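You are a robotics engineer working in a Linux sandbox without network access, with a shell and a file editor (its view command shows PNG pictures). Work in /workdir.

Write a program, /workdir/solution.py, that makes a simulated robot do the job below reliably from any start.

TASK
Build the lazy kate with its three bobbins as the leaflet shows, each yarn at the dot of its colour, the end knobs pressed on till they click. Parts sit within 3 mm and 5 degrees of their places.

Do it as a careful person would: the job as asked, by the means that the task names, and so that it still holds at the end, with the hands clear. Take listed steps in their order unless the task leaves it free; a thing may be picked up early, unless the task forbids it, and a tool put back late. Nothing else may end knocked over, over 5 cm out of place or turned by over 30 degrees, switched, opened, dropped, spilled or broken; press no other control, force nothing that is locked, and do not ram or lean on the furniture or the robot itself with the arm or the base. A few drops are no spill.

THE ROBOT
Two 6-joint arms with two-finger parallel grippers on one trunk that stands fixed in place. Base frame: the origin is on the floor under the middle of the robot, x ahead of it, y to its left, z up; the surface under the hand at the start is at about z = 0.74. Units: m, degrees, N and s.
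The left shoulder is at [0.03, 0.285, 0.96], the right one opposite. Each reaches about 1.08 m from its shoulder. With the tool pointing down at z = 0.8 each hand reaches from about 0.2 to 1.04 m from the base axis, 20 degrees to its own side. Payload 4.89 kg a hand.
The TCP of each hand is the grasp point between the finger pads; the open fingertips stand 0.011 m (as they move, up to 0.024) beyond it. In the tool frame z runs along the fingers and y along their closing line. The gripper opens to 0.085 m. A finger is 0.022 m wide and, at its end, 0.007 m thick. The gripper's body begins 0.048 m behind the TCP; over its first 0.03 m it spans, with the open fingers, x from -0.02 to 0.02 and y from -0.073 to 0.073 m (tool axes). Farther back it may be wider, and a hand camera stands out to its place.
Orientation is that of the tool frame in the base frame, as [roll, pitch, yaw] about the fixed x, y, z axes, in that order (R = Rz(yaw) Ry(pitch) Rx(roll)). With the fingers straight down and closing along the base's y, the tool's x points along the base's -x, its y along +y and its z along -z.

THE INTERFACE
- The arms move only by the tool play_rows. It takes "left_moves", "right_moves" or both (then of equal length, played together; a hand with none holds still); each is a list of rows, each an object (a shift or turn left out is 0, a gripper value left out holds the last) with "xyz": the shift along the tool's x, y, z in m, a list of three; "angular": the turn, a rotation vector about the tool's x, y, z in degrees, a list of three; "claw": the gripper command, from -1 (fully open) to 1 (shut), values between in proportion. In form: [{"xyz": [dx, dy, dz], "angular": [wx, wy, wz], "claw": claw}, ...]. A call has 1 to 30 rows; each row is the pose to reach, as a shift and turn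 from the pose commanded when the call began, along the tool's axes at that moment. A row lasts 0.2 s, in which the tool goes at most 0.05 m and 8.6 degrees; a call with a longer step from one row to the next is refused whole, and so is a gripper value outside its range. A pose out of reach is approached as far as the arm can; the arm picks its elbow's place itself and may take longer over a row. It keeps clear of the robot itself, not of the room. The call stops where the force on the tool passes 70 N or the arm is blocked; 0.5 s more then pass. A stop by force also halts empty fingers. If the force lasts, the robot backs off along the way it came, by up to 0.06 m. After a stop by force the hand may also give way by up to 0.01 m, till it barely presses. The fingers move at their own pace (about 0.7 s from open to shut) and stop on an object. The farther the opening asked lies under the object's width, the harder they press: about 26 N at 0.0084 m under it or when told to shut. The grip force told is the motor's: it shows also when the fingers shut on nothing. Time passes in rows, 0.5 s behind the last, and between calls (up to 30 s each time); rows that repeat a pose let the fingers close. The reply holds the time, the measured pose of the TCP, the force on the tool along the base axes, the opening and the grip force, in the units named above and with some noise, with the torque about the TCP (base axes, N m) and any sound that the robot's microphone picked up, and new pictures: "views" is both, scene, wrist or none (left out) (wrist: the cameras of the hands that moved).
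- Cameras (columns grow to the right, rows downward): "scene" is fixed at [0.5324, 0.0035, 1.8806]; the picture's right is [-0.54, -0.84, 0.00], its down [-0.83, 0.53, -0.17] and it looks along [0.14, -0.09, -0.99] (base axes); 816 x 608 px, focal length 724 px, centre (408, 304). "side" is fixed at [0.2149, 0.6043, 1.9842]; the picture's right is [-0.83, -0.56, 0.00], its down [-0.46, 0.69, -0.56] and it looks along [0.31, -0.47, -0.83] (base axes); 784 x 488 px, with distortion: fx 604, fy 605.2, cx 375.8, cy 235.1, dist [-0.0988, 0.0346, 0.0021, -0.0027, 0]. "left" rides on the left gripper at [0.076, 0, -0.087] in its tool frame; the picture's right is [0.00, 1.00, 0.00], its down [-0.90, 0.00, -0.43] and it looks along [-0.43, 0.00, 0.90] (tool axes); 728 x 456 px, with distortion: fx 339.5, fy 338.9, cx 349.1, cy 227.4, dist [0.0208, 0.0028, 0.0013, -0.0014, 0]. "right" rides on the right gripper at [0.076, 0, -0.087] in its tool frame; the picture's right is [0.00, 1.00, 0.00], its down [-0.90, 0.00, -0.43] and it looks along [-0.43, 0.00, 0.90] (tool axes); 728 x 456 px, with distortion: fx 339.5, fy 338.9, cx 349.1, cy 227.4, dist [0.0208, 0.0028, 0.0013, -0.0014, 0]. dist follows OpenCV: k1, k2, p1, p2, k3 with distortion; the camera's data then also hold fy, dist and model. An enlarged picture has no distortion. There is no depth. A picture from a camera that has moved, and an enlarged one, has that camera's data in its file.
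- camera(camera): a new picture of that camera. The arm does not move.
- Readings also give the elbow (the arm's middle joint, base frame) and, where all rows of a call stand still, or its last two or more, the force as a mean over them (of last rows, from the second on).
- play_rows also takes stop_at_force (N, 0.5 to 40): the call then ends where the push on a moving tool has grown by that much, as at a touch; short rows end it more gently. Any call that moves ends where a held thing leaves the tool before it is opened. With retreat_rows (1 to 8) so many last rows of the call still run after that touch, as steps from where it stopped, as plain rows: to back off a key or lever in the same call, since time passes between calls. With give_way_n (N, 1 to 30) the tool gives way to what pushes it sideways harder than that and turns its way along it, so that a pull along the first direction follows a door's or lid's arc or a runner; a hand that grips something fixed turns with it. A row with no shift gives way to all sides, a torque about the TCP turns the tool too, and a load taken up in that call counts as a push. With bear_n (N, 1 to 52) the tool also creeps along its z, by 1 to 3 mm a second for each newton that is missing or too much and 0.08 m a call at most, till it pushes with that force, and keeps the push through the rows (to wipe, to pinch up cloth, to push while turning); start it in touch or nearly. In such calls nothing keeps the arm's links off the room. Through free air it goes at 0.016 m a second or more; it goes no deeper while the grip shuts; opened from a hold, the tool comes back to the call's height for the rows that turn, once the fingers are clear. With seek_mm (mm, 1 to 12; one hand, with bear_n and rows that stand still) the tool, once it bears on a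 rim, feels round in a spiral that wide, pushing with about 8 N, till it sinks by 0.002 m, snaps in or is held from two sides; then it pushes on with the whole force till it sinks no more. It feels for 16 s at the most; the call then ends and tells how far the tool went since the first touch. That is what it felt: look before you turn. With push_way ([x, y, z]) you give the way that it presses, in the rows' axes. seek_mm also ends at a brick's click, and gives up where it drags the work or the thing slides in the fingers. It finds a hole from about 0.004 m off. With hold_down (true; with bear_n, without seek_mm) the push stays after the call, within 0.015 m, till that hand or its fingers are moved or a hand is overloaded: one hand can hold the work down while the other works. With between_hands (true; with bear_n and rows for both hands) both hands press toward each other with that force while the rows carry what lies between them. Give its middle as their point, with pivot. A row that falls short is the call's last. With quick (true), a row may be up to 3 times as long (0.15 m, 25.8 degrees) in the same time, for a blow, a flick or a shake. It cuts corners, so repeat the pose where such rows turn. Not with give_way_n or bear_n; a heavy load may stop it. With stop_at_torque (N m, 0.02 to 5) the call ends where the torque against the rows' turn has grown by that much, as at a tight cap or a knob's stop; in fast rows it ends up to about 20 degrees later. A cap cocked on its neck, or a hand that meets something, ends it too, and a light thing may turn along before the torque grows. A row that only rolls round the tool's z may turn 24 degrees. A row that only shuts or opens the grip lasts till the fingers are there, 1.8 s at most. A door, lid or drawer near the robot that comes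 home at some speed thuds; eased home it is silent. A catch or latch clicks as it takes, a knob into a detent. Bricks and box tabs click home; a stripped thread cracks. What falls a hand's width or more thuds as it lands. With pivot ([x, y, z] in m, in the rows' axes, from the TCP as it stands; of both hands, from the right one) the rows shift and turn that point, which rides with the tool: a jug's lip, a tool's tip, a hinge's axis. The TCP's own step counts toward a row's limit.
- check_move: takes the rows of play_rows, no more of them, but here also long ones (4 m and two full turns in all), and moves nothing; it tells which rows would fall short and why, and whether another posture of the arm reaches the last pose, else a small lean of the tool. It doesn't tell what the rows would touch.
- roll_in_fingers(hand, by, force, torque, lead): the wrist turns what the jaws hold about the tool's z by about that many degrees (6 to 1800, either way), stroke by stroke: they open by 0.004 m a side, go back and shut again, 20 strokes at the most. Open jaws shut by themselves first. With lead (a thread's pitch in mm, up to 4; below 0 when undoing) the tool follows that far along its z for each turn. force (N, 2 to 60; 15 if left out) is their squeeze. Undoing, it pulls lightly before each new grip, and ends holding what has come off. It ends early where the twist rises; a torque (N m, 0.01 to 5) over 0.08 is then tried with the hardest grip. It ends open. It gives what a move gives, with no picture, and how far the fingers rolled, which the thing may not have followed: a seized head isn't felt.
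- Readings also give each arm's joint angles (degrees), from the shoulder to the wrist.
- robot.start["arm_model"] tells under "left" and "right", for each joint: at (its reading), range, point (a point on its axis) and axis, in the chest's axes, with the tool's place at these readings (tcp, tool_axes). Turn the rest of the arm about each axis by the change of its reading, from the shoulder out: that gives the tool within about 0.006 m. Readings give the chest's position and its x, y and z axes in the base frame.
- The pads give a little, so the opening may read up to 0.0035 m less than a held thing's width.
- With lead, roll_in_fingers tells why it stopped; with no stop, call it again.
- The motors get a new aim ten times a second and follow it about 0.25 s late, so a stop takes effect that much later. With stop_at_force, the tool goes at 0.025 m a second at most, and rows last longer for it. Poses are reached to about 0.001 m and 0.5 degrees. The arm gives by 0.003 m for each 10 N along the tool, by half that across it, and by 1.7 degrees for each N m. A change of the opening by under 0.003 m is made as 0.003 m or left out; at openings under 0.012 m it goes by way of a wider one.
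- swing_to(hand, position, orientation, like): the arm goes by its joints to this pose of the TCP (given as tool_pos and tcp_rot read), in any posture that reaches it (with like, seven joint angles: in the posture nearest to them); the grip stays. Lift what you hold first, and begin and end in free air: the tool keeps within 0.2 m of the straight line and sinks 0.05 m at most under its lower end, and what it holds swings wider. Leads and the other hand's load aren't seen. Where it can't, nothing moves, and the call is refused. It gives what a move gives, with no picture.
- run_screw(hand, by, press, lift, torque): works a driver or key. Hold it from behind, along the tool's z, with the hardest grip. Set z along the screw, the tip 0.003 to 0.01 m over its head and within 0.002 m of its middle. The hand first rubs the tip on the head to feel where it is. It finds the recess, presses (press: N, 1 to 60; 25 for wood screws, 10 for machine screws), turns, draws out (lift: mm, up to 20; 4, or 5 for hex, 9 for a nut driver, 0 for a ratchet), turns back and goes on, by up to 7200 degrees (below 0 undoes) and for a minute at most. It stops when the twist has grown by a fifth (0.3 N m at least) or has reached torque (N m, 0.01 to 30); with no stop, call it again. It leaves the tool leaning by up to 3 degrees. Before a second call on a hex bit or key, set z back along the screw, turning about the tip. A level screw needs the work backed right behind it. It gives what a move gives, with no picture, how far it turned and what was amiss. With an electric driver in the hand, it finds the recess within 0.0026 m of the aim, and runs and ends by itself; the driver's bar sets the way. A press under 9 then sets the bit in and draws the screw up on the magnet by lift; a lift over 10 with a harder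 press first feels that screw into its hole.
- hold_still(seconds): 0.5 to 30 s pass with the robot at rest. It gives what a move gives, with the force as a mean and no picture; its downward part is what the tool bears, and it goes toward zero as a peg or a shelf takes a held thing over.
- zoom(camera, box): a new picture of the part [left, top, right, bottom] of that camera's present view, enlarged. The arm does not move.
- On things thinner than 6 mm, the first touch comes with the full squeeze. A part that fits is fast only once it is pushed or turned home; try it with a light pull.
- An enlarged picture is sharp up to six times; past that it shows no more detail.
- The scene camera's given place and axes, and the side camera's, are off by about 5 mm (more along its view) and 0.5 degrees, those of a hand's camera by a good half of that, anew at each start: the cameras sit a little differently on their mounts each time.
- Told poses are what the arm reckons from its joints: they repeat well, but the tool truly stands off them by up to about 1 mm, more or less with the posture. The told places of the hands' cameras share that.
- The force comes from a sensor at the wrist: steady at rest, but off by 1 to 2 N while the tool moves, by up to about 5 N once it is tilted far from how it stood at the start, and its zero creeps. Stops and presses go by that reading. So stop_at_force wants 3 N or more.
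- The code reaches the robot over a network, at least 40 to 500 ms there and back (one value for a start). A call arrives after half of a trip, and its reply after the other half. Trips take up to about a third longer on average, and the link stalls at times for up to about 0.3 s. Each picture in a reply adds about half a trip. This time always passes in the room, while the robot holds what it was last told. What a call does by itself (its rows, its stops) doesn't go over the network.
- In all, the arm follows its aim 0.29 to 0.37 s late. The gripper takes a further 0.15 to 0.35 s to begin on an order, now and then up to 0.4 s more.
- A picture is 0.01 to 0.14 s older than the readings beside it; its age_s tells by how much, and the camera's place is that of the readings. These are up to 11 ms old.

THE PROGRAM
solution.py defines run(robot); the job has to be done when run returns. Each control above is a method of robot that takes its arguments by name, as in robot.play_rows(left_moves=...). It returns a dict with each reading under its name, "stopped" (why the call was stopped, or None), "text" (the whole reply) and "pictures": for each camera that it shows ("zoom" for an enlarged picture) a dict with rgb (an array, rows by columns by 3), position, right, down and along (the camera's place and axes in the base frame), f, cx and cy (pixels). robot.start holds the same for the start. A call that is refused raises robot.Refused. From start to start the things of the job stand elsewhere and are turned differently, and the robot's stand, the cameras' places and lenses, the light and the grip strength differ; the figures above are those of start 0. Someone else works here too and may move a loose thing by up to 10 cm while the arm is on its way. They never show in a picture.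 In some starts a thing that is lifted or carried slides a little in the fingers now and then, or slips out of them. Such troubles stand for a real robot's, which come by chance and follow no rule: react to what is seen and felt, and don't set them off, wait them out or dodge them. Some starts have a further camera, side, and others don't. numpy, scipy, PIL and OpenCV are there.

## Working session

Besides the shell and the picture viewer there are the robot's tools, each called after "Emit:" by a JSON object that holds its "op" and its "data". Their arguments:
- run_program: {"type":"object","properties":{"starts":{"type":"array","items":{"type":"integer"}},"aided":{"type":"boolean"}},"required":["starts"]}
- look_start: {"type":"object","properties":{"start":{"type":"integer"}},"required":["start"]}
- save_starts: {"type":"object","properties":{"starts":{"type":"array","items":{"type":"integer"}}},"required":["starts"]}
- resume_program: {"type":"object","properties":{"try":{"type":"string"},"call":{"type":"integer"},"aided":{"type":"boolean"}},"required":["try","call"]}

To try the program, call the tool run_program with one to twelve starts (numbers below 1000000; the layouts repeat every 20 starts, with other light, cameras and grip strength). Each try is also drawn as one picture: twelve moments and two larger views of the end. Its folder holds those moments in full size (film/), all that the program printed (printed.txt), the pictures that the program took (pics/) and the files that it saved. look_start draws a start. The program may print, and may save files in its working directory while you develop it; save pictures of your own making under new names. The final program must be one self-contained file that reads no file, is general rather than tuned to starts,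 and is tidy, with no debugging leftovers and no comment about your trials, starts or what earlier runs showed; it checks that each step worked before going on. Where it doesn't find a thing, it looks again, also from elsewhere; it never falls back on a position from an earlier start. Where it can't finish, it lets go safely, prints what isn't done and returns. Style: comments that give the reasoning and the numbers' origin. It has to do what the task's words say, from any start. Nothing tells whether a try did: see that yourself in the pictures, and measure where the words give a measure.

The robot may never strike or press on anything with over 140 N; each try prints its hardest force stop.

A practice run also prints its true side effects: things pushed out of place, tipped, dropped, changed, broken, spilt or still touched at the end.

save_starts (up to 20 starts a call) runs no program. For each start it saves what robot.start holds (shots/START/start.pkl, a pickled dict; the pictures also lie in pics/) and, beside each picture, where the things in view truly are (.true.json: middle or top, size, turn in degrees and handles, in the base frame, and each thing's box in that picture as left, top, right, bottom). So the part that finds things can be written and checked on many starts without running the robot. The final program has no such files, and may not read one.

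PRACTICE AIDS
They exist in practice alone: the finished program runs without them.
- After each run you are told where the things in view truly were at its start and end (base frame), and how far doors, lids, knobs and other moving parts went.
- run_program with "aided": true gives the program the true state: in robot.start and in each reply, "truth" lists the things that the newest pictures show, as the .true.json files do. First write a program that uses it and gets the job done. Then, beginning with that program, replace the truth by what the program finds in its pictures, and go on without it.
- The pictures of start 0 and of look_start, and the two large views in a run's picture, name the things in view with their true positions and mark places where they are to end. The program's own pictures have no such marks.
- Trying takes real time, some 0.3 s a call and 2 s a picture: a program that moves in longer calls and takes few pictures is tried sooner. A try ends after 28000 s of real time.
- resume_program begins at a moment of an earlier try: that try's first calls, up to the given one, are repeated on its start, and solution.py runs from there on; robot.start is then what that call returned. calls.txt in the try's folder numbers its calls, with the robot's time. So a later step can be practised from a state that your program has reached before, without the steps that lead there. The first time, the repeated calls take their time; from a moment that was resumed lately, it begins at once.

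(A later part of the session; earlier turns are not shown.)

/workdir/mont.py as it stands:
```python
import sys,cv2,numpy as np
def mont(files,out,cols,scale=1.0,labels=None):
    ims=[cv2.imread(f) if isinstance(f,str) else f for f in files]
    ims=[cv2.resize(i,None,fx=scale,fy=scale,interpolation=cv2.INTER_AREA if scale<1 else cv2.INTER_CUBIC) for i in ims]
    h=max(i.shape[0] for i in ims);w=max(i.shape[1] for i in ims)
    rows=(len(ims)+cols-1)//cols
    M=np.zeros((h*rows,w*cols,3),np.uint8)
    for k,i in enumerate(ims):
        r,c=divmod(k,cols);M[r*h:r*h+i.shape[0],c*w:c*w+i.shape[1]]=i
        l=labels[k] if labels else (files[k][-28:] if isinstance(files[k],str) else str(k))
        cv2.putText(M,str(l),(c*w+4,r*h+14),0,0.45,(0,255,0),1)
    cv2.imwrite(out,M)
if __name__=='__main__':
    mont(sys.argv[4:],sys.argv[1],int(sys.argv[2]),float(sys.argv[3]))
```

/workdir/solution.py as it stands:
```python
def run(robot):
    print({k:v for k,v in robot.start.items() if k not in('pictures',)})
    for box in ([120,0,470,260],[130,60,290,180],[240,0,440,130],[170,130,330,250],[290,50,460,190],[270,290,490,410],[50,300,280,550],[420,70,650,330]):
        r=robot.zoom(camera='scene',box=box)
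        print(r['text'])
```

View /workdir/v/m0.png

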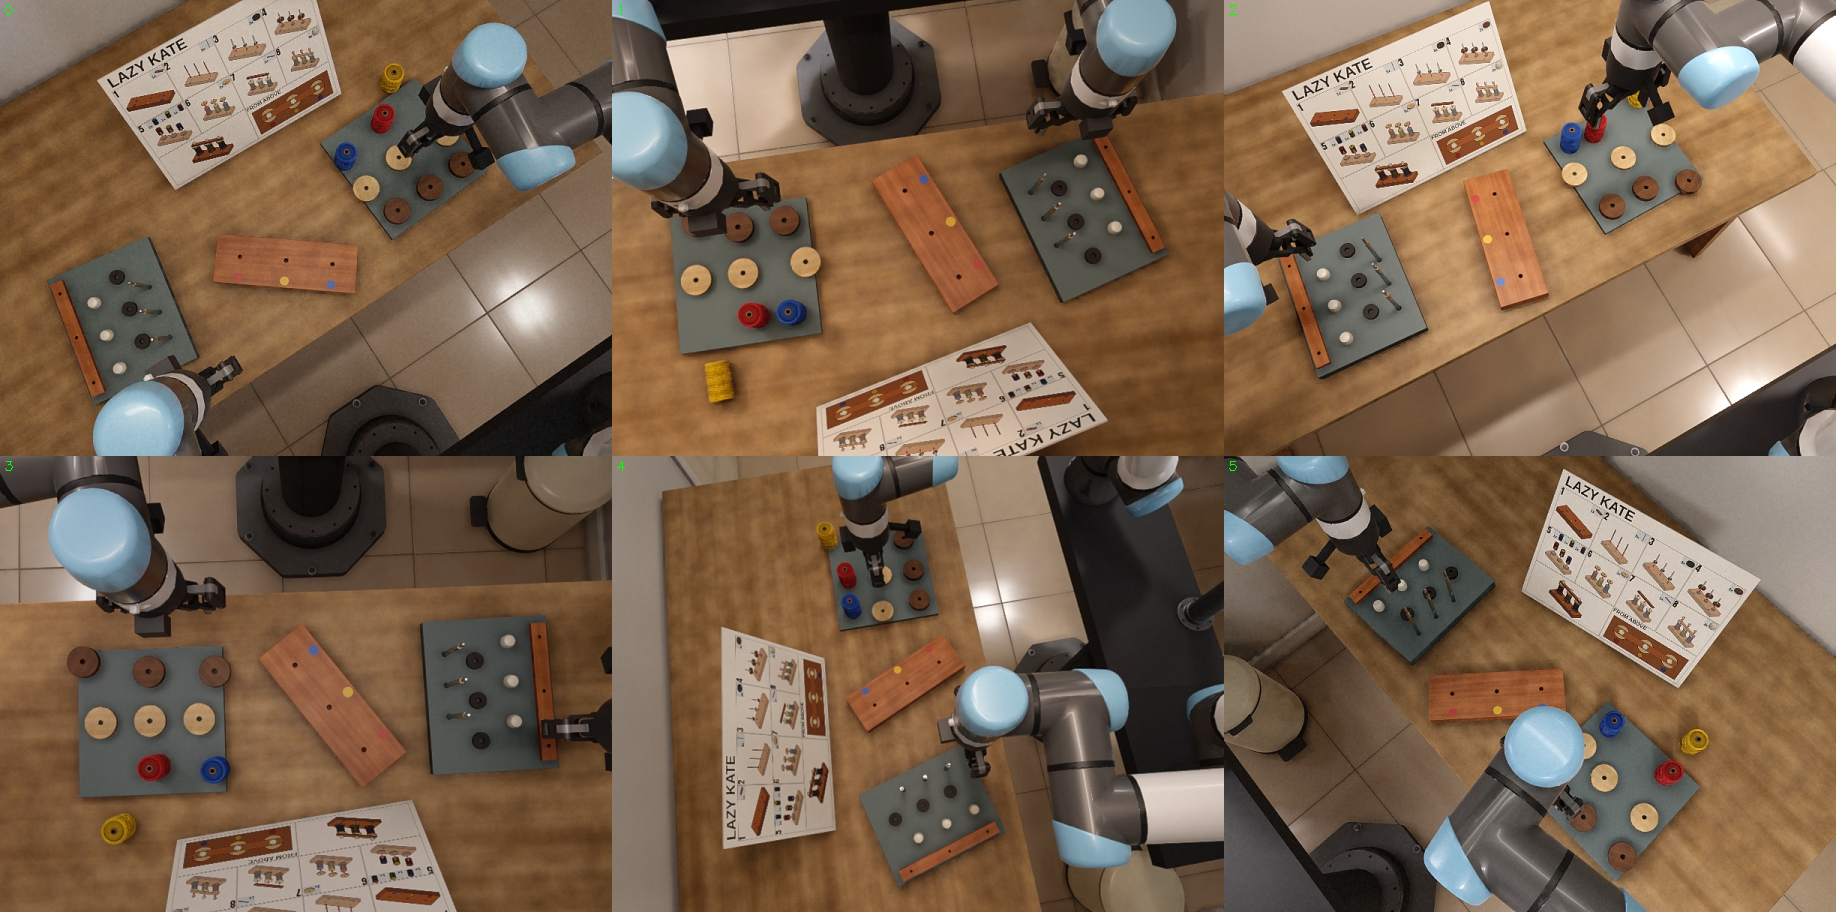

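View /workdir/v/m6.png

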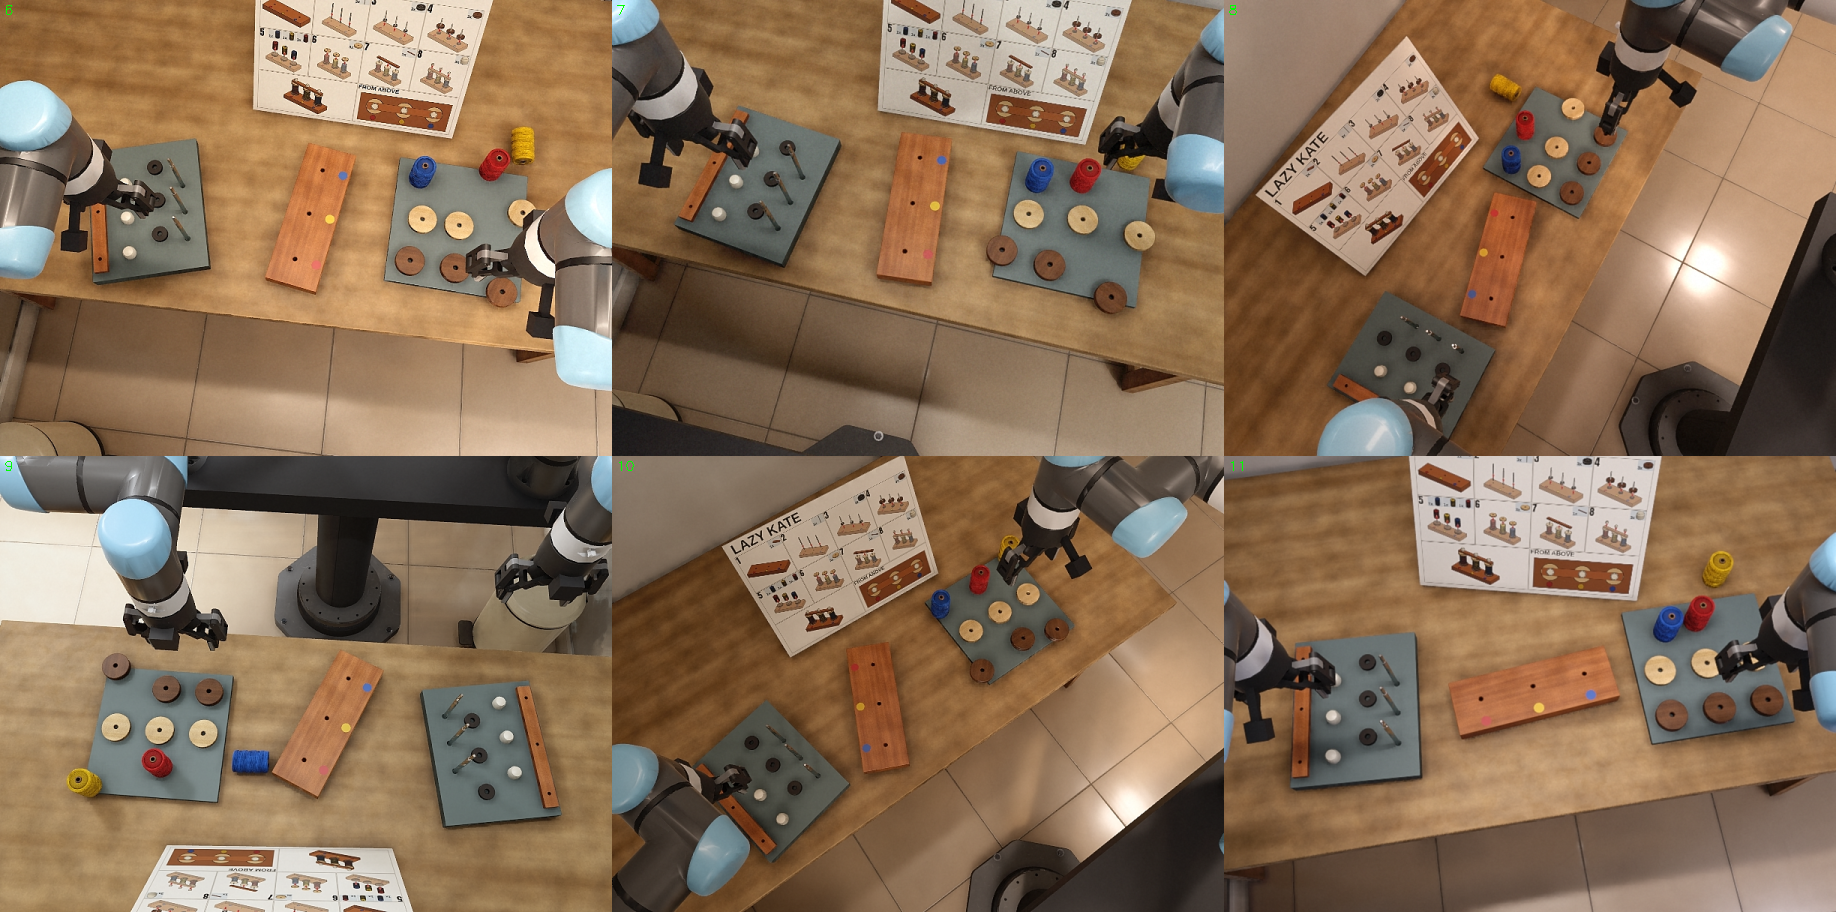

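View /workdir/v/m12.png

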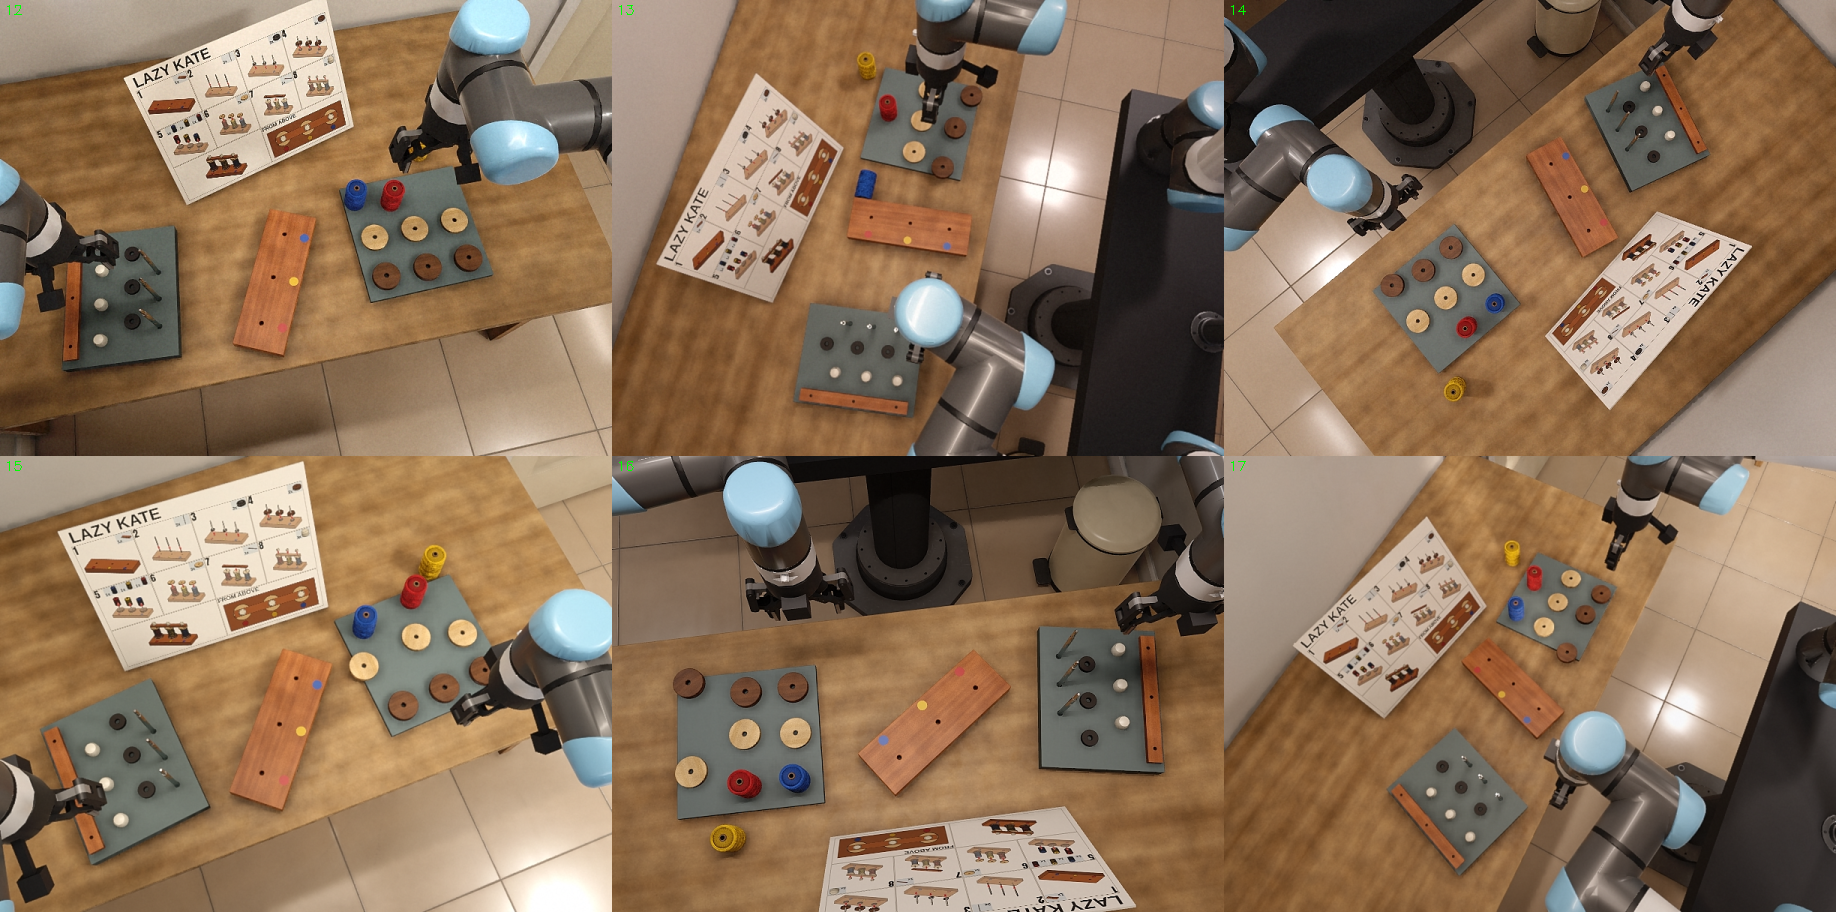

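```bash
cd /workdir; python - <<'E'
import pickle,json,numpy as np,glob
for s in range(20):
    T={}
    for f in glob.glob(f'shots/{s}/pics/*.true.json'):
        for t in json.load(open(f))['things']:
            T[(t['name'],tuple(t['centre']))]=t
    print('---',s,len(T), sorted(set(k[0] for k in T)-{'lazy kate base','steel rod','brake washer','grooved whorl','wound core','bobbin flange'}))
    for k,t in sorted(T.items()):
        if t['name'] in('lazy kate base','wound core') or t['tilt']>0: print('  ',t['name'],t['centre'],t['size'],t['yaw'],t['tilt'],t['foot_top_z'])
    print('   rods',[t['centre'][:2] for k,t in sorted(T.items()) if t['name']=='steel rod'],[t['yaw'] for k,t in sorted(T.items()) if t['name']=='steel rod'][0])
    print('   sizes',set((t['name'],tuple(t['size']),tuple(t['foot_top_z'])) for t in T.values() if t['name'] not in('lazy kate base','wound core'))) if s<3 else 0
E
python - <<'E'
import pickle
from mont import mont
ims=[]
for s in (18,19):
    d=pickle.load(open(f'/workdir/shots/{s}/start.pkl','rb'))
    ims.append(d['pictures']['scene']['rgb'][:,:,::-1].copy())
for s in (9,1,6,13):
    d=pickle.load(open(f'/workdir/shots/{s}/start.pkl','rb'))
    ims.append(d['pictures']['right']['rgb'][:,:,::-1].copy())
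mont(ims,'/workdir/v/m.png',3,0.8)
E
```

```text
--- 0 16 []
   lazy kate base [0.648, -0.033, 0.756] [0.29, 0.1, 0.033] -127.0 0 [0.74, 0.773]
   wound core [0.769, -0.256, 0.787] [0.042, 0.042, 0.07] -138.0 0 [0.752, 0.822]
   wound core [0.796, -0.367, 0.787] [0.042, 0.042, 0.07] -87.0 0 [0.752, 0.822]
   wound core [0.864, -0.439, 0.775] [0.042, 0.042, 0.07] 108.0 0 [0.74, 0.81]
   rods [[0.648, 0.243], [0.703, 0.235], [0.757, 0.228]] -98.0
   sizes {('bobbin flange', (0.056, 0.056, 0.01), (0.752, 0.762)), ('steel rod', (0.008, 0.008, 0.152), (0.746, 0.897)), ('grooved whorl', (0.056, 0.056, 0.014), (0.752, 0.766)), ('brake washer', (0.03, 0.03, 0.009), (0.768, 0.777))}
--- 1 16 []
   lazy kate base [0.636, 0.096, 0.756] [0.29, 0.1, 0.033] -157.0 0 [0.74, 0.773]
   wound core [0.742, -0.245, 0.787] [0.042, 0.042, 0.07] 14.0 0 [0.752, 0.822]
   wound core [0.747, -0.178, 0.787] [0.042, 0.042, 0.07] -90.0 0 [0.752, 0.822]
   wound core [0.847, -0.326, 0.761] [0.042, 0.042, 0.07] 94.0 90 [0.731, 0.791]
   rods [[0.588, 0.288], [0.641, 0.302], [0.694, 0.317]] -74.0
   sizes {('bobbin flange', (0.056, 0.056, 0.01), (0.752, 0.762)), ('steel rod', (0.008, 0.008, 0.152), (0.746, 0.897)), ('grooved whorl', (0.056, 0.056, 0.014), (0.752, 0.766)), ('brake washer', (0.03, 0.03, 0.009), (0.768, 0.777))}
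--- 2 16 []
   lazy kate base [0.662, -0.046, 0.756] [0.29, 0.1, 0.033] 170.0 0 [0.74, 0.773]
   wound core [0.791, -0.336, 0.787] [0.042, 0.042, 0.07] 74.0 0 [0.752, 0.822]
   wound core [0.792, -0.274, 0.787] [0.042, 0.042, 0.07] -87.0 0 [0.752, 0.822]
   wound core [0.827, -0.474, 0.787] [0.042, 0.042, 0.07] -133.0 0 [0.752, 0.822]
   rods [[0.62, 0.207], [0.675, 0.205], [0.73, 0.204]] -92.0
   sizes {('bobbin flange', (0.056, 0.056, 0.01), (0.752, 0.762)), ('steel rod', (0.008, 0.008, 0.152), (0.746, 0.897)), ('grooved whorl', (0.056, 0.056, 0.014), (0.752, 0.766)), ('brake washer', (0.03, 0.03, 0.009), (0.768, 0.777))}
--- 3 16 []
   lazy kate base [0.645, 0.006, 0.756] [0.29, 0.1, 0.033] -143.0 0 [0.74, 0.773]
   wound core [0.74, -0.302, 0.787] [0.042, 0.042, 0.07] -147.0 0 [0.752, 0.822]
   wound core [0.748, -0.198, 0.787] [0.042, 0.042, 0.07] 52.0 0 [0.752, 0.822]
   wound core [0.842, -0.367, 0.775] [0.042, 0.042, 0.07] 3.0 0 [0.74, 0.81]
   rods [[0.563, 0.208], [0.618, 0.209], [0.673, 0.21]] -89.0
--- 4 16 []
   lazy kate base [0.645, 0.035, 0.756] [0.29, 0.1, 0.033] 25.0 0 [0.74, 0.773]
   wound core [0.747, -0.265, 0.787] [0.042, 0.042, 0.07] -90.0 0 [0.752, 0.822]
   wound core [0.747, -0.178, 0.787] [0.042, 0.042, 0.07] -90.0 0 [0.752, 0.822]
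   wound core [0.783, -0.389, 0.787] [0.042, 0.042, 0.07] 173.0 0 [0.752, 0.822]
   rods [[0.587, 0.259], [0.64, 0.274], [0.693, 0.289]] -74.0
--- 5 16 []
   lazy kate base [0.66, 0.03, 0.756] [0.29, 0.1, 0.033] -39.0 0 [0.74, 0.773]
   wound core [0.79, -0.183, 0.787] [0.042, 0.042, 0.07] -88.0 0 [0.752, 0.822]
   wound core [0.803, -0.33, 0.787] [0.042, 0.042, 0.07] -53.0 0 [0.752, 0.822]
   wound core [0.891, -0.323, 0.775] [0.042, 0.042, 0.07] 74.0 0 [0.74, 0.81]
   rods [[0.625, 0.254], [0.679, 0.259], [0.734, 0.264]] -85.0
--- 6 16 []
   lazy kate base [0.742, -0.006, 0.756] [0.29, 0.1, 0.033] -10.0 0 [0.74, 0.773]
   wound core [0.847, -0.211, 0.787] [0.042, 0.042, 0.07] -93.0 0 [0.752, 0.822]
   wound core [0.879, -0.351, 0.787] [0.042, 0.042, 0.07] -76.0 0 [0.752, 0.822]
   wound core [0.94, -0.417, 0.76] [0.042, 0.042, 0.07] 91.0 90 [0.735, 0.786]
   rods [[0.668, 0.227], [0.721, 0.241], [0.774, 0.255]] -75.0
--- 7 16 []
   lazy kate base [0.628, -0.019, 0.756] [0.29, 0.1, 0.033] 5.0 0 [0.74, 0.773]
   wound core [0.728, -0.232, 0.787] [0.042, 0.042, 0.07] -5.0 0 [0.752, 0.822]
   wound core [0.747, -0.315, 0.787] [0.042, 0.042, 0.07] -90.0 0 [0.752, 0.822]
   wound core [0.821, -0.399, 0.775] [0.042, 0.042, 0.07] 17.0 0 [0.74, 0.81]
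   rods [[0.525, 0.218], [0.579, 0.211], [0.634, 0.204]] -97.0
--- 8 16 []
   lazy kate base [0.74, -0.061, 0.756] [0.29, 0.1, 0.033] 106.0 0 [0.74, 0.773]
   wound core [0.83, -0.271, 0.787] [0.042, 0.042, 0.07] 50.0 0 [0.752, 0.822]
   wound core [0.847, -0.365, 0.787] [0.042, 0.042, 0.07] -90.0 0 [0.752, 0.822]
   wound core [0.95, -0.447, 0.761] [0.042, 0.042, 0.07] -94.0 90 [0.736, 0.787]
   rods [[0.705, 0.152], [0.76, 0.154], [0.815, 0.156]] -88.0
--- 9 16 []
   lazy kate base [0.674, -0.031, 0.756] [0.29, 0.1, 0.033] 156.0 0 [0.74, 0.773]
   wound core [0.765, -0.178, 0.761] [0.042, 0.042, 0.07] 3.0 90 [0.737, 0.785]
   wound core [0.785, -0.351, 0.787] [0.042, 0.042, 0.07] 115.0 0 [0.752, 0.822]
   wound core [0.831, -0.48, 0.787] [0.042, 0.042, 0.07] -35.0 0 [0.752, 0.822]
   rods [[0.651, 0.197], [0.705, 0.205], [0.76, 0.214]] -81.0
--- 10 16 []
   lazy kate base [0.683, 0.108, 0.756] [0.29, 0.1, 0.033] 155.0 0 [0.74, 0.773]
   wound core [0.797, -0.265, 0.787] [0.042, 0.042, 0.07] -90.0 0 [0.752, 0.822]
   wound core [0.797, -0.15, 0.787] [0.042, 0.042, 0.07] -15.0 0 [0.752, 0.822]
   wound core [0.822, -0.374, 0.787] [0.042, 0.042, 0.07] -128.0 0 [0.752, 0.822]
   rods [[0.623, 0.298], [0.677, 0.308], [0.731, 0.319]] -79.0
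--- 11 16 []
   lazy kate base [0.706, -0.095, 0.756] [0.29, 0.1, 0.033] -85.0 0 [0.74, 0.773]
   wound core [0.785, -0.355, 0.787] [0.042, 0.042, 0.07] 79.0 0 [0.752, 0.822]
   wound core [0.797, -0.415, 0.787] [0.042, 0.042, 0.07] -90.0 0 [0.752, 0.822]
   wound core [0.887, -0.478, 0.775] [0.042, 0.042, 0.07] 32.0 0 [0.74, 0.81]
   rods [[0.647, 0.152], [0.702, 0.149], [0.757, 0.145]] -93.0
--- 12 16 []
   lazy kate base [0.609, -0.049, 0.756] [0.29, 0.1, 0.033] -24.0 0 [0.74, 0.773]
   wound core [0.732, -0.319, 0.787] [0.042, 0.042, 0.07] -155.0 0 [0.752, 0.822]
   wound core [0.748, -0.244, 0.787] [0.042, 0.042, 0.07] -72.0 0 [0.752, 0.822]
   wound core [0.843, -0.415, 0.775] [0.042, 0.042, 0.07] -85.0 0 [0.74, 0.81]
   rods [[0.558, 0.19], [0.613, 0.186], [0.668, 0.182]] -94.0
--- 13 16 []
   lazy kate base [0.625, -0.088, 0.756] [0.29, 0.1, 0.033] -175.0 0 [0.74, 0.773]
   wound core [0.747, -0.365, 0.787] [0.042, 0.042, 0.07] -90.0 0 [0.752, 0.822]
   wound core [0.756, -0.164, 0.761] [0.042, 0.042, 0.07] -178.0 90 [0.733, 0.789]
   wound core [0.831, -0.472, 0.775] [0.042, 0.042, 0.07] 11.0 0 [0.74, 0.81]
   rods [[0.596, 0.156], [0.651, 0.162], [0.705, 0.167]] -84.0
--- 14 16 []
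   lazy kate base [0.714, 0.121, 0.756] [0.29, 0.1, 0.033] 169.0 0 [0.74, 0.773]
   wound core [0.792, -0.276, 0.787] [0.042, 0.042, 0.07] -90.0 0 [0.752, 0.822]
   wound core [0.793, -0.189, 0.787] [0.042, 0.042, 0.07] -90.0 0 [0.752, 0.822]
   wound core [0.886, -0.391, 0.775] [0.042, 0.042, 0.07] 61.0 0 [0.74, 0.81]
   rods [[0.608, 0.334], [0.661, 0.319], [0.714, 0.305]] -105.0
--- 15 16 []
   lazy kate base [0.713, -0.065, 0.756] [0.29, 0.1, 0.033] -39.0 0 [0.74, 0.773]
   wound core [0.845, -0.282, 0.787] [0.042, 0.042, 0.07] -87.0 0 [0.752, 0.822]
   wound core [0.871, -0.397, 0.787] [0.042, 0.042, 0.07] 88.0 0 [0.752, 0.822]
   wound core [0.923, -0.464, 0.775] [0.042, 0.042, 0.07] -149.0 0 [0.74, 0.81]
   rods [[0.678, 0.148], [0.733, 0.154], [0.788, 0.16]] -84.0
--- 16 16 []
   lazy kate base [0.719, -0.014, 0.756] [0.29, 0.1, 0.033] -55.0 0 [0.74, 0.773]
   wound core [0.792, -0.359, 0.787] [0.042, 0.042, 0.07] -91.0 0 [0.752, 0.822]
   wound core [0.794, -0.272, 0.787] [0.042, 0.042, 0.07] -91.0 0 [0.752, 0.822]
   wound core [0.879, -0.394, 0.775] [0.042, 0.042, 0.07] -19.0 0 [0.74, 0.81]
   rods [[0.627, 0.232], [0.682, 0.223], [0.736, 0.213]] -100.0
--- 17 16 []
   lazy kate base [0.756, 0.019, 0.756] [0.29, 0.1, 0.033] 162.0 0 [0.74, 0.773]
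   wound core [0.847, -0.288, 0.787] [0.042, 0.042, 0.07] -33.0 0 [0.752, 0.822]
   wound core [0.847, -0.178, 0.787] [0.042, 0.042, 0.07] -90.0 0 [0.752, 0.822]
   wound core [0.946, -0.34, 0.775] [0.042, 0.042, 0.07] -139.0 0 [0.74, 0.81]
   rods [[0.645, 0.284], [0.697, 0.267], [0.749, 0.249]] -109.0
--- 18 16 []
   lazy kate base [0.654, -0.068, 0.756] [0.29, 0.1, 0.033] -174.0 0 [0.74, 0.773]
   wound core [0.747, -0.225, 0.787] [0.042, 0.042, 0.07] -90.0 0 [0.752, 0.822]
   wound core [0.748, -0.312, 0.787] [0.042, 0.042, 0.07] -90.0 0 [0.752, 0.822]
   wound core [0.854, -0.377, 0.76] [0.042, 0.042, 0.07] -86.0 90 [0.735, 0.786]
   rods [[0.541, 0.307], [0.59, 0.283], [0.639, 0.258]] -116.0
--- 19 16 []
   grooved whorl [0.523, -0.466, 0.757] [0.056, 0.056, 0.014] 144.0 21 [0.736, 0.777]
   lazy kate base [0.657, -0.083, 0.756] [0.29, 0.1, 0.033] -39.0 0 [0.74, 0.773]
   wound core [0.747, -0.365, 0.787] [0.042, 0.042, 0.07] -90.0 0 [0.752, 0.822]
   wound core [0.747, -0.278, 0.787] [0.042, 0.042, 0.07] -90.0 0 [0.752, 0.822]
   wound core [0.781, -0.484, 0.787] [0.042, 0.042, 0.07] 138.0 0 [0.752, 0.822]
   rods [[0.601, 0.147], [0.656, 0.149], [0.711, 0.152]] -88.0
```

View /workdir/v/m.png

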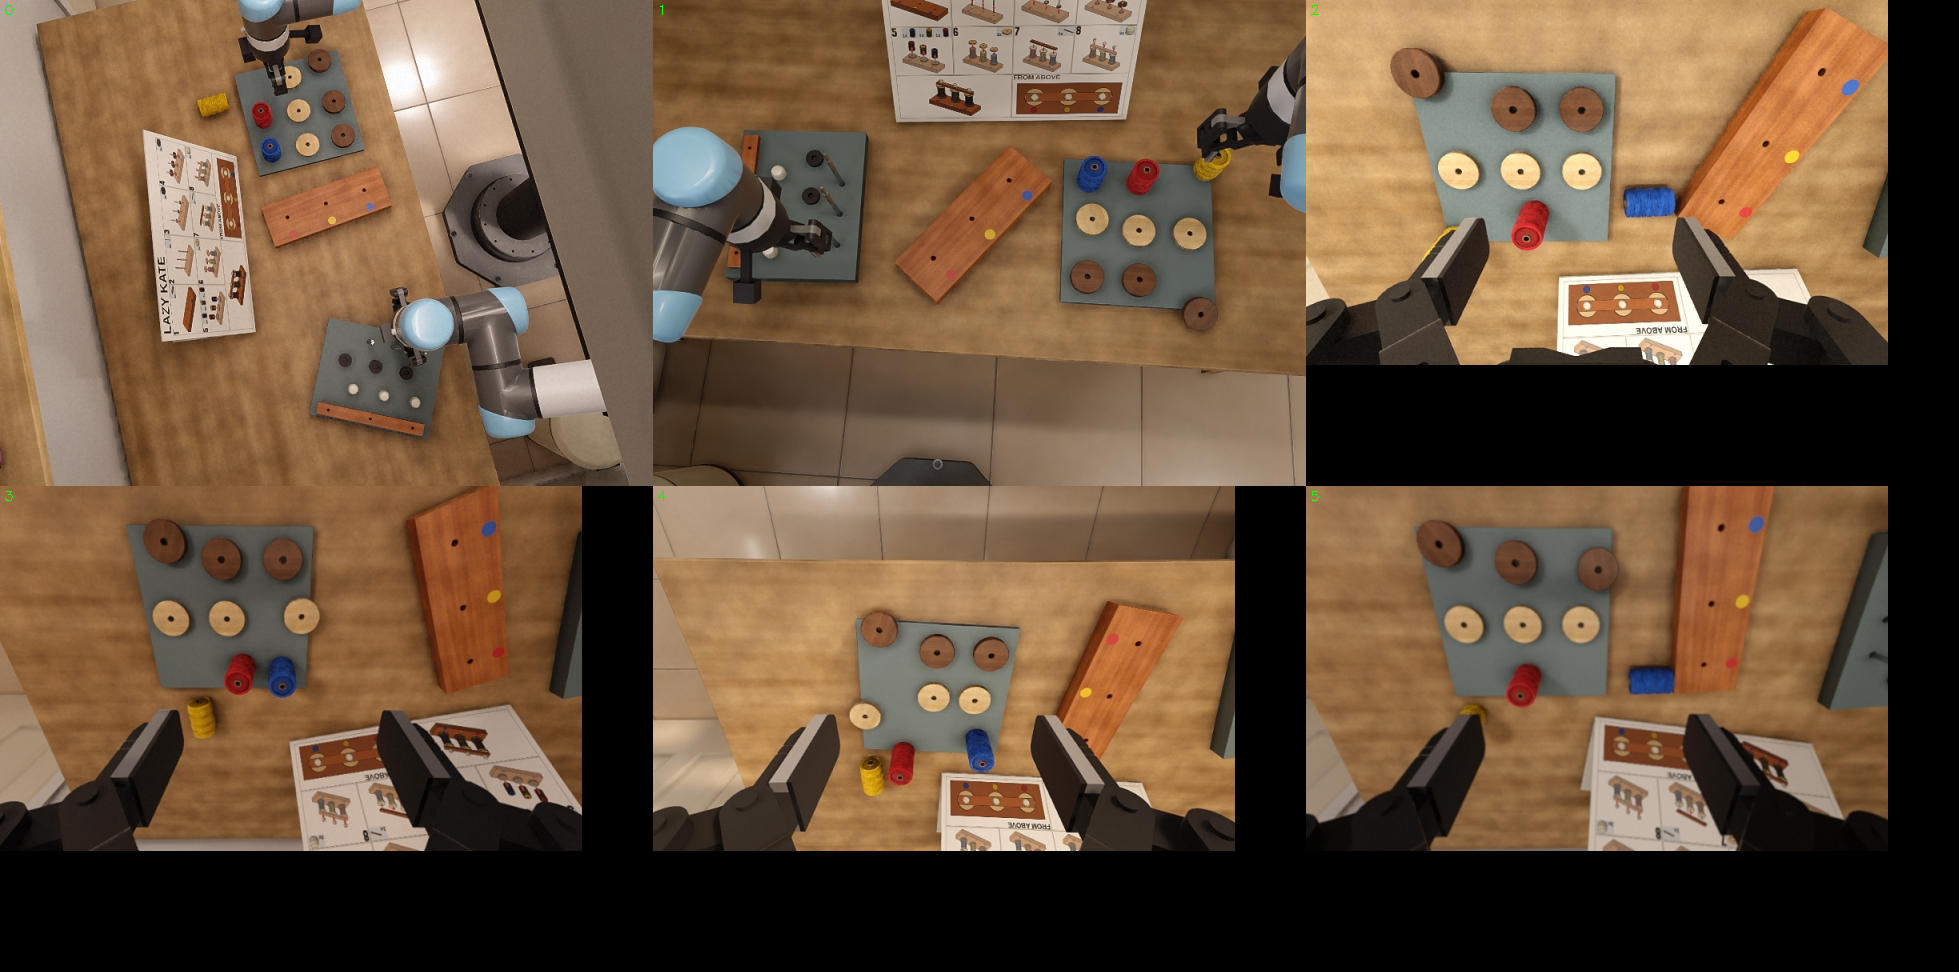

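```bash
cd /workdir; cat > lib0.py <<'E'
import numpy as np, cv2
from scipy.spatial.transform import Rotation as Rot
np.set_printoptions(precision=4,suppress=True,linewidth=200)
def down(yaw=0,tilt=0):
    R0=np.array([[-1,0,0],[0,1,0],[0,0,-1.]])
    return Rot.from_euler('z',yaw,degrees=True).as_matrix()@R0@Rot.from_euler('y',tilt,degrees=True).as_matrix()
class Arm:
    def __init__(s,robot,side):
        s.robot=robot;s.side=side;s.r=robot.start;s.cp,s.cR=s.pose()
    def pose(s):
        return np.array(s.r[s.side+'_tool_pos']),Rot.from_euler('xyz',s.r[s.side+'_tcp_rot'],degrees=True).as_matrix()
    def rows(s,p,R,step=0.04,claw=None,hold=0):
        d=s.cR.T@(np.array(p)-s.cp);w=Rot.from_matrix(s.cR.T@R).as_rotvec(degrees=True)
        n=int(max(1,np.ceil(np.linalg.norm(d)/step),np.ceil(np.linalg.norm(w)/8)))
        rows=[dict(xyz=(d*k/n).tolist(),angular=(w*k/n).tolist()) for k in list(range(1,n+1))+[n]*hold]
        if claw is not None:
            for r in rows:r['claw']=claw
        return rows
    def go(s,p=None,R=None,step=0.04,claw=None,hold=0,v=True,**kw):
        p=s.cp if p is None else np.array(p,float);R=s.cR if R is None else R
        s.r=s.robot.play_rows(**{s.side+'_moves':s.rows(p,R,step,claw,hold)},**kw)
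        mp,mR=s.pose()
        if v:print(s.side,'t',s.r['time'],'to',p,'err mm',(mp-p)*1000,'deg',Rot.from_matrix(mR@R.T).as_rotvec(degrees=True),'F',s.r[s.side+'_force'],'w',s.r[s.side+'_width'],s.r[s.side+'_gripper_force'],s.r['stopped'],[l for l in s.r['text'].split('\n') if not l.startswith(('left_','right_','chest','time'))])
        if s.r['stopped'] or 'bear_n' in kw: s.cp,s.cR=mp,mR
        else: s.cp,s.cR=p,R
        return s.r
    def zoom(s,P,k=4):
        p,R=s.pose()
        c=p+R@np.array([0.076,0,-0.087]);A=R@np.array([[0,1,0],[-0.9028,0,-0.43],[-0.43,0,0.9028]]).T
        q=A.T@(np.array(P)-c);u=349.1+339.5*q[0]/q[2];v=227.4+339*q[1]/q[2]
        w,h=728/k/2,456/k/2
        u=np.clip(u,w,728-w);v=np.clip(v,h,456-h)
        return s.robot.zoom(camera=s.side,box=[float(u-w),float(v-h),float(u+w),float(v+h)])['pictures']['zoom']
E
cp lib0.py solution.py; cat >> solution.py <<'E'
def run(robot):
    L,R=Arm(robot,'left'),Arm(robot,'right')
    R.go([0.6,-0.35,1.1],down(0))
    L.go([0.55,0.2,1.05],down(0))
    # rods seen from the side
    L.go([0.56,0.243,0.93],down(0,-25),views='wrist')
    r=L.zoom([0.648,0.243,0.885],6);print({k:v for k,v in r.items() if k!='rgb'},r['rgb'].shape)
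    L.zoom([0.648,0.243,0.77],6)
    L.go([0.56,0.35,0.93],down(0,0))
    L.go([0.62,0.35,0.84],down(0,-30),views='wrist')
    L.zoom([0.67,0.355,0.78],4)
    L.zoom([0.67,0.42,0.78],3)
    L.zoom([0.67,0.291,0.775],4)
    L.go([0.62,0.35,0.97],down(0,0))
    L.go([0.74,0.37,0.95],down(0,0),views='wrist')
    L.zoom([0.74,0.40,0.78],2)
    L.zoom([0.67,0.291,0.775],6)
    L.zoom([0.648,0.243,0.897],6)
    L.go([0.74,0.37,1.0],down(0,0))
    L.go([0.68,-0.033,1.0],down(0,0))
    L.go([0.68,-0.033,0.88],down(0,0),views='wrist')
    L.zoom([0.648,-0.033,0.772],6)
    L.go([0.70,-0.033,0.92],down(0,0),views='wrist')
    L.zoom([0.648,-0.033,0.772],6)
    for d in (0.0005,0.0002,-0.0002,0.001,-0.001):
        L.go(L.cp+[d,d,0]);L.go(hold=2)
    L.go([0.55,0.25,1.1],down(0,0))
    R.go([0.66,-0.29,0.88],down(0,0),views='wrist')
    R.zoom([0.618,-0.289,0.766],4)
    R.zoom([0.693,-0.262,0.762],4)
    R.zoom([0.769,-0.256,0.80],3)
    R.go([0.56,-0.29,0.82],down(0,-35),views='wrist')
    R.zoom([0.618,-0.289,0.766],3)
    R.zoom([0.769,-0.256,0.80],4)
    R.go([0.6,-0.2,1.1],down(0,0))
    R.go([0.6,-0.1,1.0],down(0,0))
    L.go([0.6,0.22,1.1],down(-90,-20))
    L.go([0.6,0.2,1.02],down(-90,-64),views='wrist')
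    for c in (-0.4,0.3,0.8,1): 
        R.go(claw=c,hold=2);L.zoom([0.6,-0.1,1.07],2)
    R.go(R=down(90,0));L.zoom([0.6,-0.1,1.07],2)
    R.go(claw=-1,hold=2);L.zoom([0.6,-0.1,1.07],2)
    print(R.r['text'])
E
```

```text
(no output)
```

Emit:
{"op": "run_program", "data": {"starts": [0]}}

```text
start 0: the program ran to its end; ended at 80 s after 55 calls; force stops 0; side effects: none; picture: runs/003_start0/film.png
truly, at the start (base frame, m): lazy kate base middle [0.648, -0.033, 0.756], turned -127.0 degrees; steel rod middle [0.648, 0.243, 0.822], turned -98.0 degrees; brake washer middle [0.67, 0.291, 0.772], turned -98.0 degrees; grooved whorl middle [0.618, -0.289, 0.759], turned -87.0 degrees; wound core middle [0.796, -0.367, 0.787], turned -87.0 degrees; bobbin flange middle [0.693, -0.262, 0.757], turned -12.0 degrees; steel rod middle [0.703, 0.235, 0.822], turned -98.0 degrees; brake washer middle [0.739, 0.282, 0.772], turned -98.0 degrees; grooved whorl middle [0.622, -0.376, 0.759], turned -87.0 degrees; wound core middle [0.864, -0.439, 0.775], turned 108.0 degrees; bobbin flange middle [0.712, -0.358, 0.757], turned 138.0 degrees; steel rod middle [0.757, 0.228, 0.822], turned -98.0 degrees; brake washer middle [0.809, 0.272, 0.772], turned -98.0 degrees; grooved whorl middle [0.627, -0.463, 0.759], turned -87.0 degrees; wound core middle [0.769, -0.256, 0.787], turned -138.0 degrees; bobbin flange middle [0.702, -0.474, 0.757], turned -77.0 degrees
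truly, at the end (base frame, m): lazy kate base middle [0.648, -0.033, 0.756], turned -127.0 degrees; steel rod middle [0.648, 0.243, 0.822], turned -98.0 degrees; brake washer middle [0.67, 0.291, 0.772], turned -98.0 degrees; grooved whorl middle [0.618, -0.289, 0.759], turned -87.0 degrees; wound core middle [0.796, -0.367, 0.787], turned -87.0 degrees; bobbin flange middle [0.693, -0.262, 0.757], turned -12.0 degrees; steel rod middle [0.703, 0.235, 0.822], turned -98.0 degrees; brake washer middle [0.739, 0.282, 0.772], turned -98.0 degrees; grooved whorl middle [0.622, -0.376, 0.759], turned -87.0 degrees; wound core middle [0.864, -0.439, 0.775], turned 108.0 degrees; bobbin flange middle [0.712, -0.358, 0.757], turned 138.0 degrees; steel rod middle [0.757, 0.228, 0.822], turned -98.0 degrees; brake washer middle [0.809, 0.272, 0.772], turned -98.0 degrees; grooved whorl middle [0.627, -0.463, 0.759], turned -87.0 degrees; wound core middle [0.769, -0.256, 0.787], turned -138.0 degrees; bobbin flange middle [0.702, -0.474, 0.757], turned -77.0 degrees
1 -0.0997 -0.1003] F [-0.7, -0.4, -0.4] w 0.0852 0.1 None ["right joints allow a turn about the tool's z of: [150.0, -190.0]"]
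left t 59.1 to [0.6  0.22 1.1 ] err mm [ 0.3 -0.5 -0.2] deg [-0.1002 -0.1878 -0.0314] F [0.2, -0.7, -0.2] w 0.0852 0.1 None ["left joints allow a turn about the tool's z of: [80.0, -260.0]"]
left t 61.4 to [0.6  0.2  1.02] err mm [0.4 0.  0.1] deg [-0.     -0.0877  0.1798] F [0.7, -1.6, -1.4] w 0.0852 0.1 None ["left joints allow a turn about the tool's z of: [50.0, -290.0]"]
right t 63.8 to [ 0.6 -0.1  1. ] err mm [-0.2 -0.2  0.4] deg [-0.1001 -0.0999 -0.1001] F [-0.7, 0.2, -0.4] w 0.0591 0.0 None ["right joints allow a turn about the tool's z of: [150.0, -190.0]"]
right t 66.3 to [ 0.6 -0.1  1. ] err mm [-0.2 -0.2  0.4] deg [-0.1001 -0.0999 -0.1001] F [-0.7, -0.1, -0.4] w 0.03 0.1 None ["right joints allow a turn about the tool's z of: [150.0, -190.0]"]
right t 69.1 to [ 0.6 -0.1  1. ] err mm [-0.2 -0.2  0.4] deg [-0.1001 -0.0999 -0.1001] F [-0.7, 0.1, -0.4] w 0.0084 0.1 None ["right joints allow a turn about the tool's z of: [150.0, -190.0]"]
right t 71.7 to [ 0.6 -0.1  1. ] err mm [-0.2 -0.2  0.4] deg [-0.1001 -0.0999 -0.1001] F [-0.7, -0.1, -0.3] w 0.0 18.3 None ["right joints allow a turn about the tool's z of: [150.0, -190.0]"]
right t 75.8 to [ 0.6 -0.1  1. ] err mm [-0.1 -0.1 -0.5] deg [ 0.1    -0.0002 -0.2   ] F [-0.9, 0.1, -0.2] w 0.0 18.7 None ["right joints allow a turn about the tool's z of: [240.0, -100.0]"]
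right t 78.9 to [ 0.6 -0.1  1. ] err mm [-0.1 -0.1 -0.4] deg [ 0.1    -0.0003 -0.3   ] F [-1.1, 0.1, -0.3] w 0.0852 0.1 None ["right joints allow a turn about the tool's z of: [240.0, -100.0]"]
time: 78.9
left_tool_pos: [0.6005, 0.2002, 1.02]
left_tcp_rot: [180.0, 63.9, 90.2]
left_force: [1.0, -1.7, -1.1]
left_mean force: [0.79, -1.61, -0.99]
left_wrist_torque: [-0.03, 0.07, -0.11]
left_width: 0.0852
left_gripper_force: 0.0
left_joint angles: [-14.1, 13.3, 0.0, 107.9, 95.0, 29.3, -119.5]
left_elbow: [0.1571, 0.4369, 1.3741]
right_tool_pos: [0.5999, -0.1001, 0.9996]
right_tcp_rot: [180.0, 0.1, -90.3]
right_force: [-1.1, 0.1, -0.3]
right_mean force: [-1.1, 0.13, -0.3]
right_wrist_torque: [0.0, -0.17, -0.01]
right_width: 0.0852
right_gripper_force: 0.1
right_joint angles: [18.3, 19.1, 0.0, 88.7, 107.9, 89.9, -71.4]
right_elbow: [0.1899, -0.37, 1.361]
right joints allow a turn about the tool's z of: [240.0, -100.0]
chest position: [0.0001, 0.0001, 0.96]
chest axes: [[1.0, 0.0, 0.0], [0.0, 1.0, 0.0], [0.0, 0.0, 1.0]]
```

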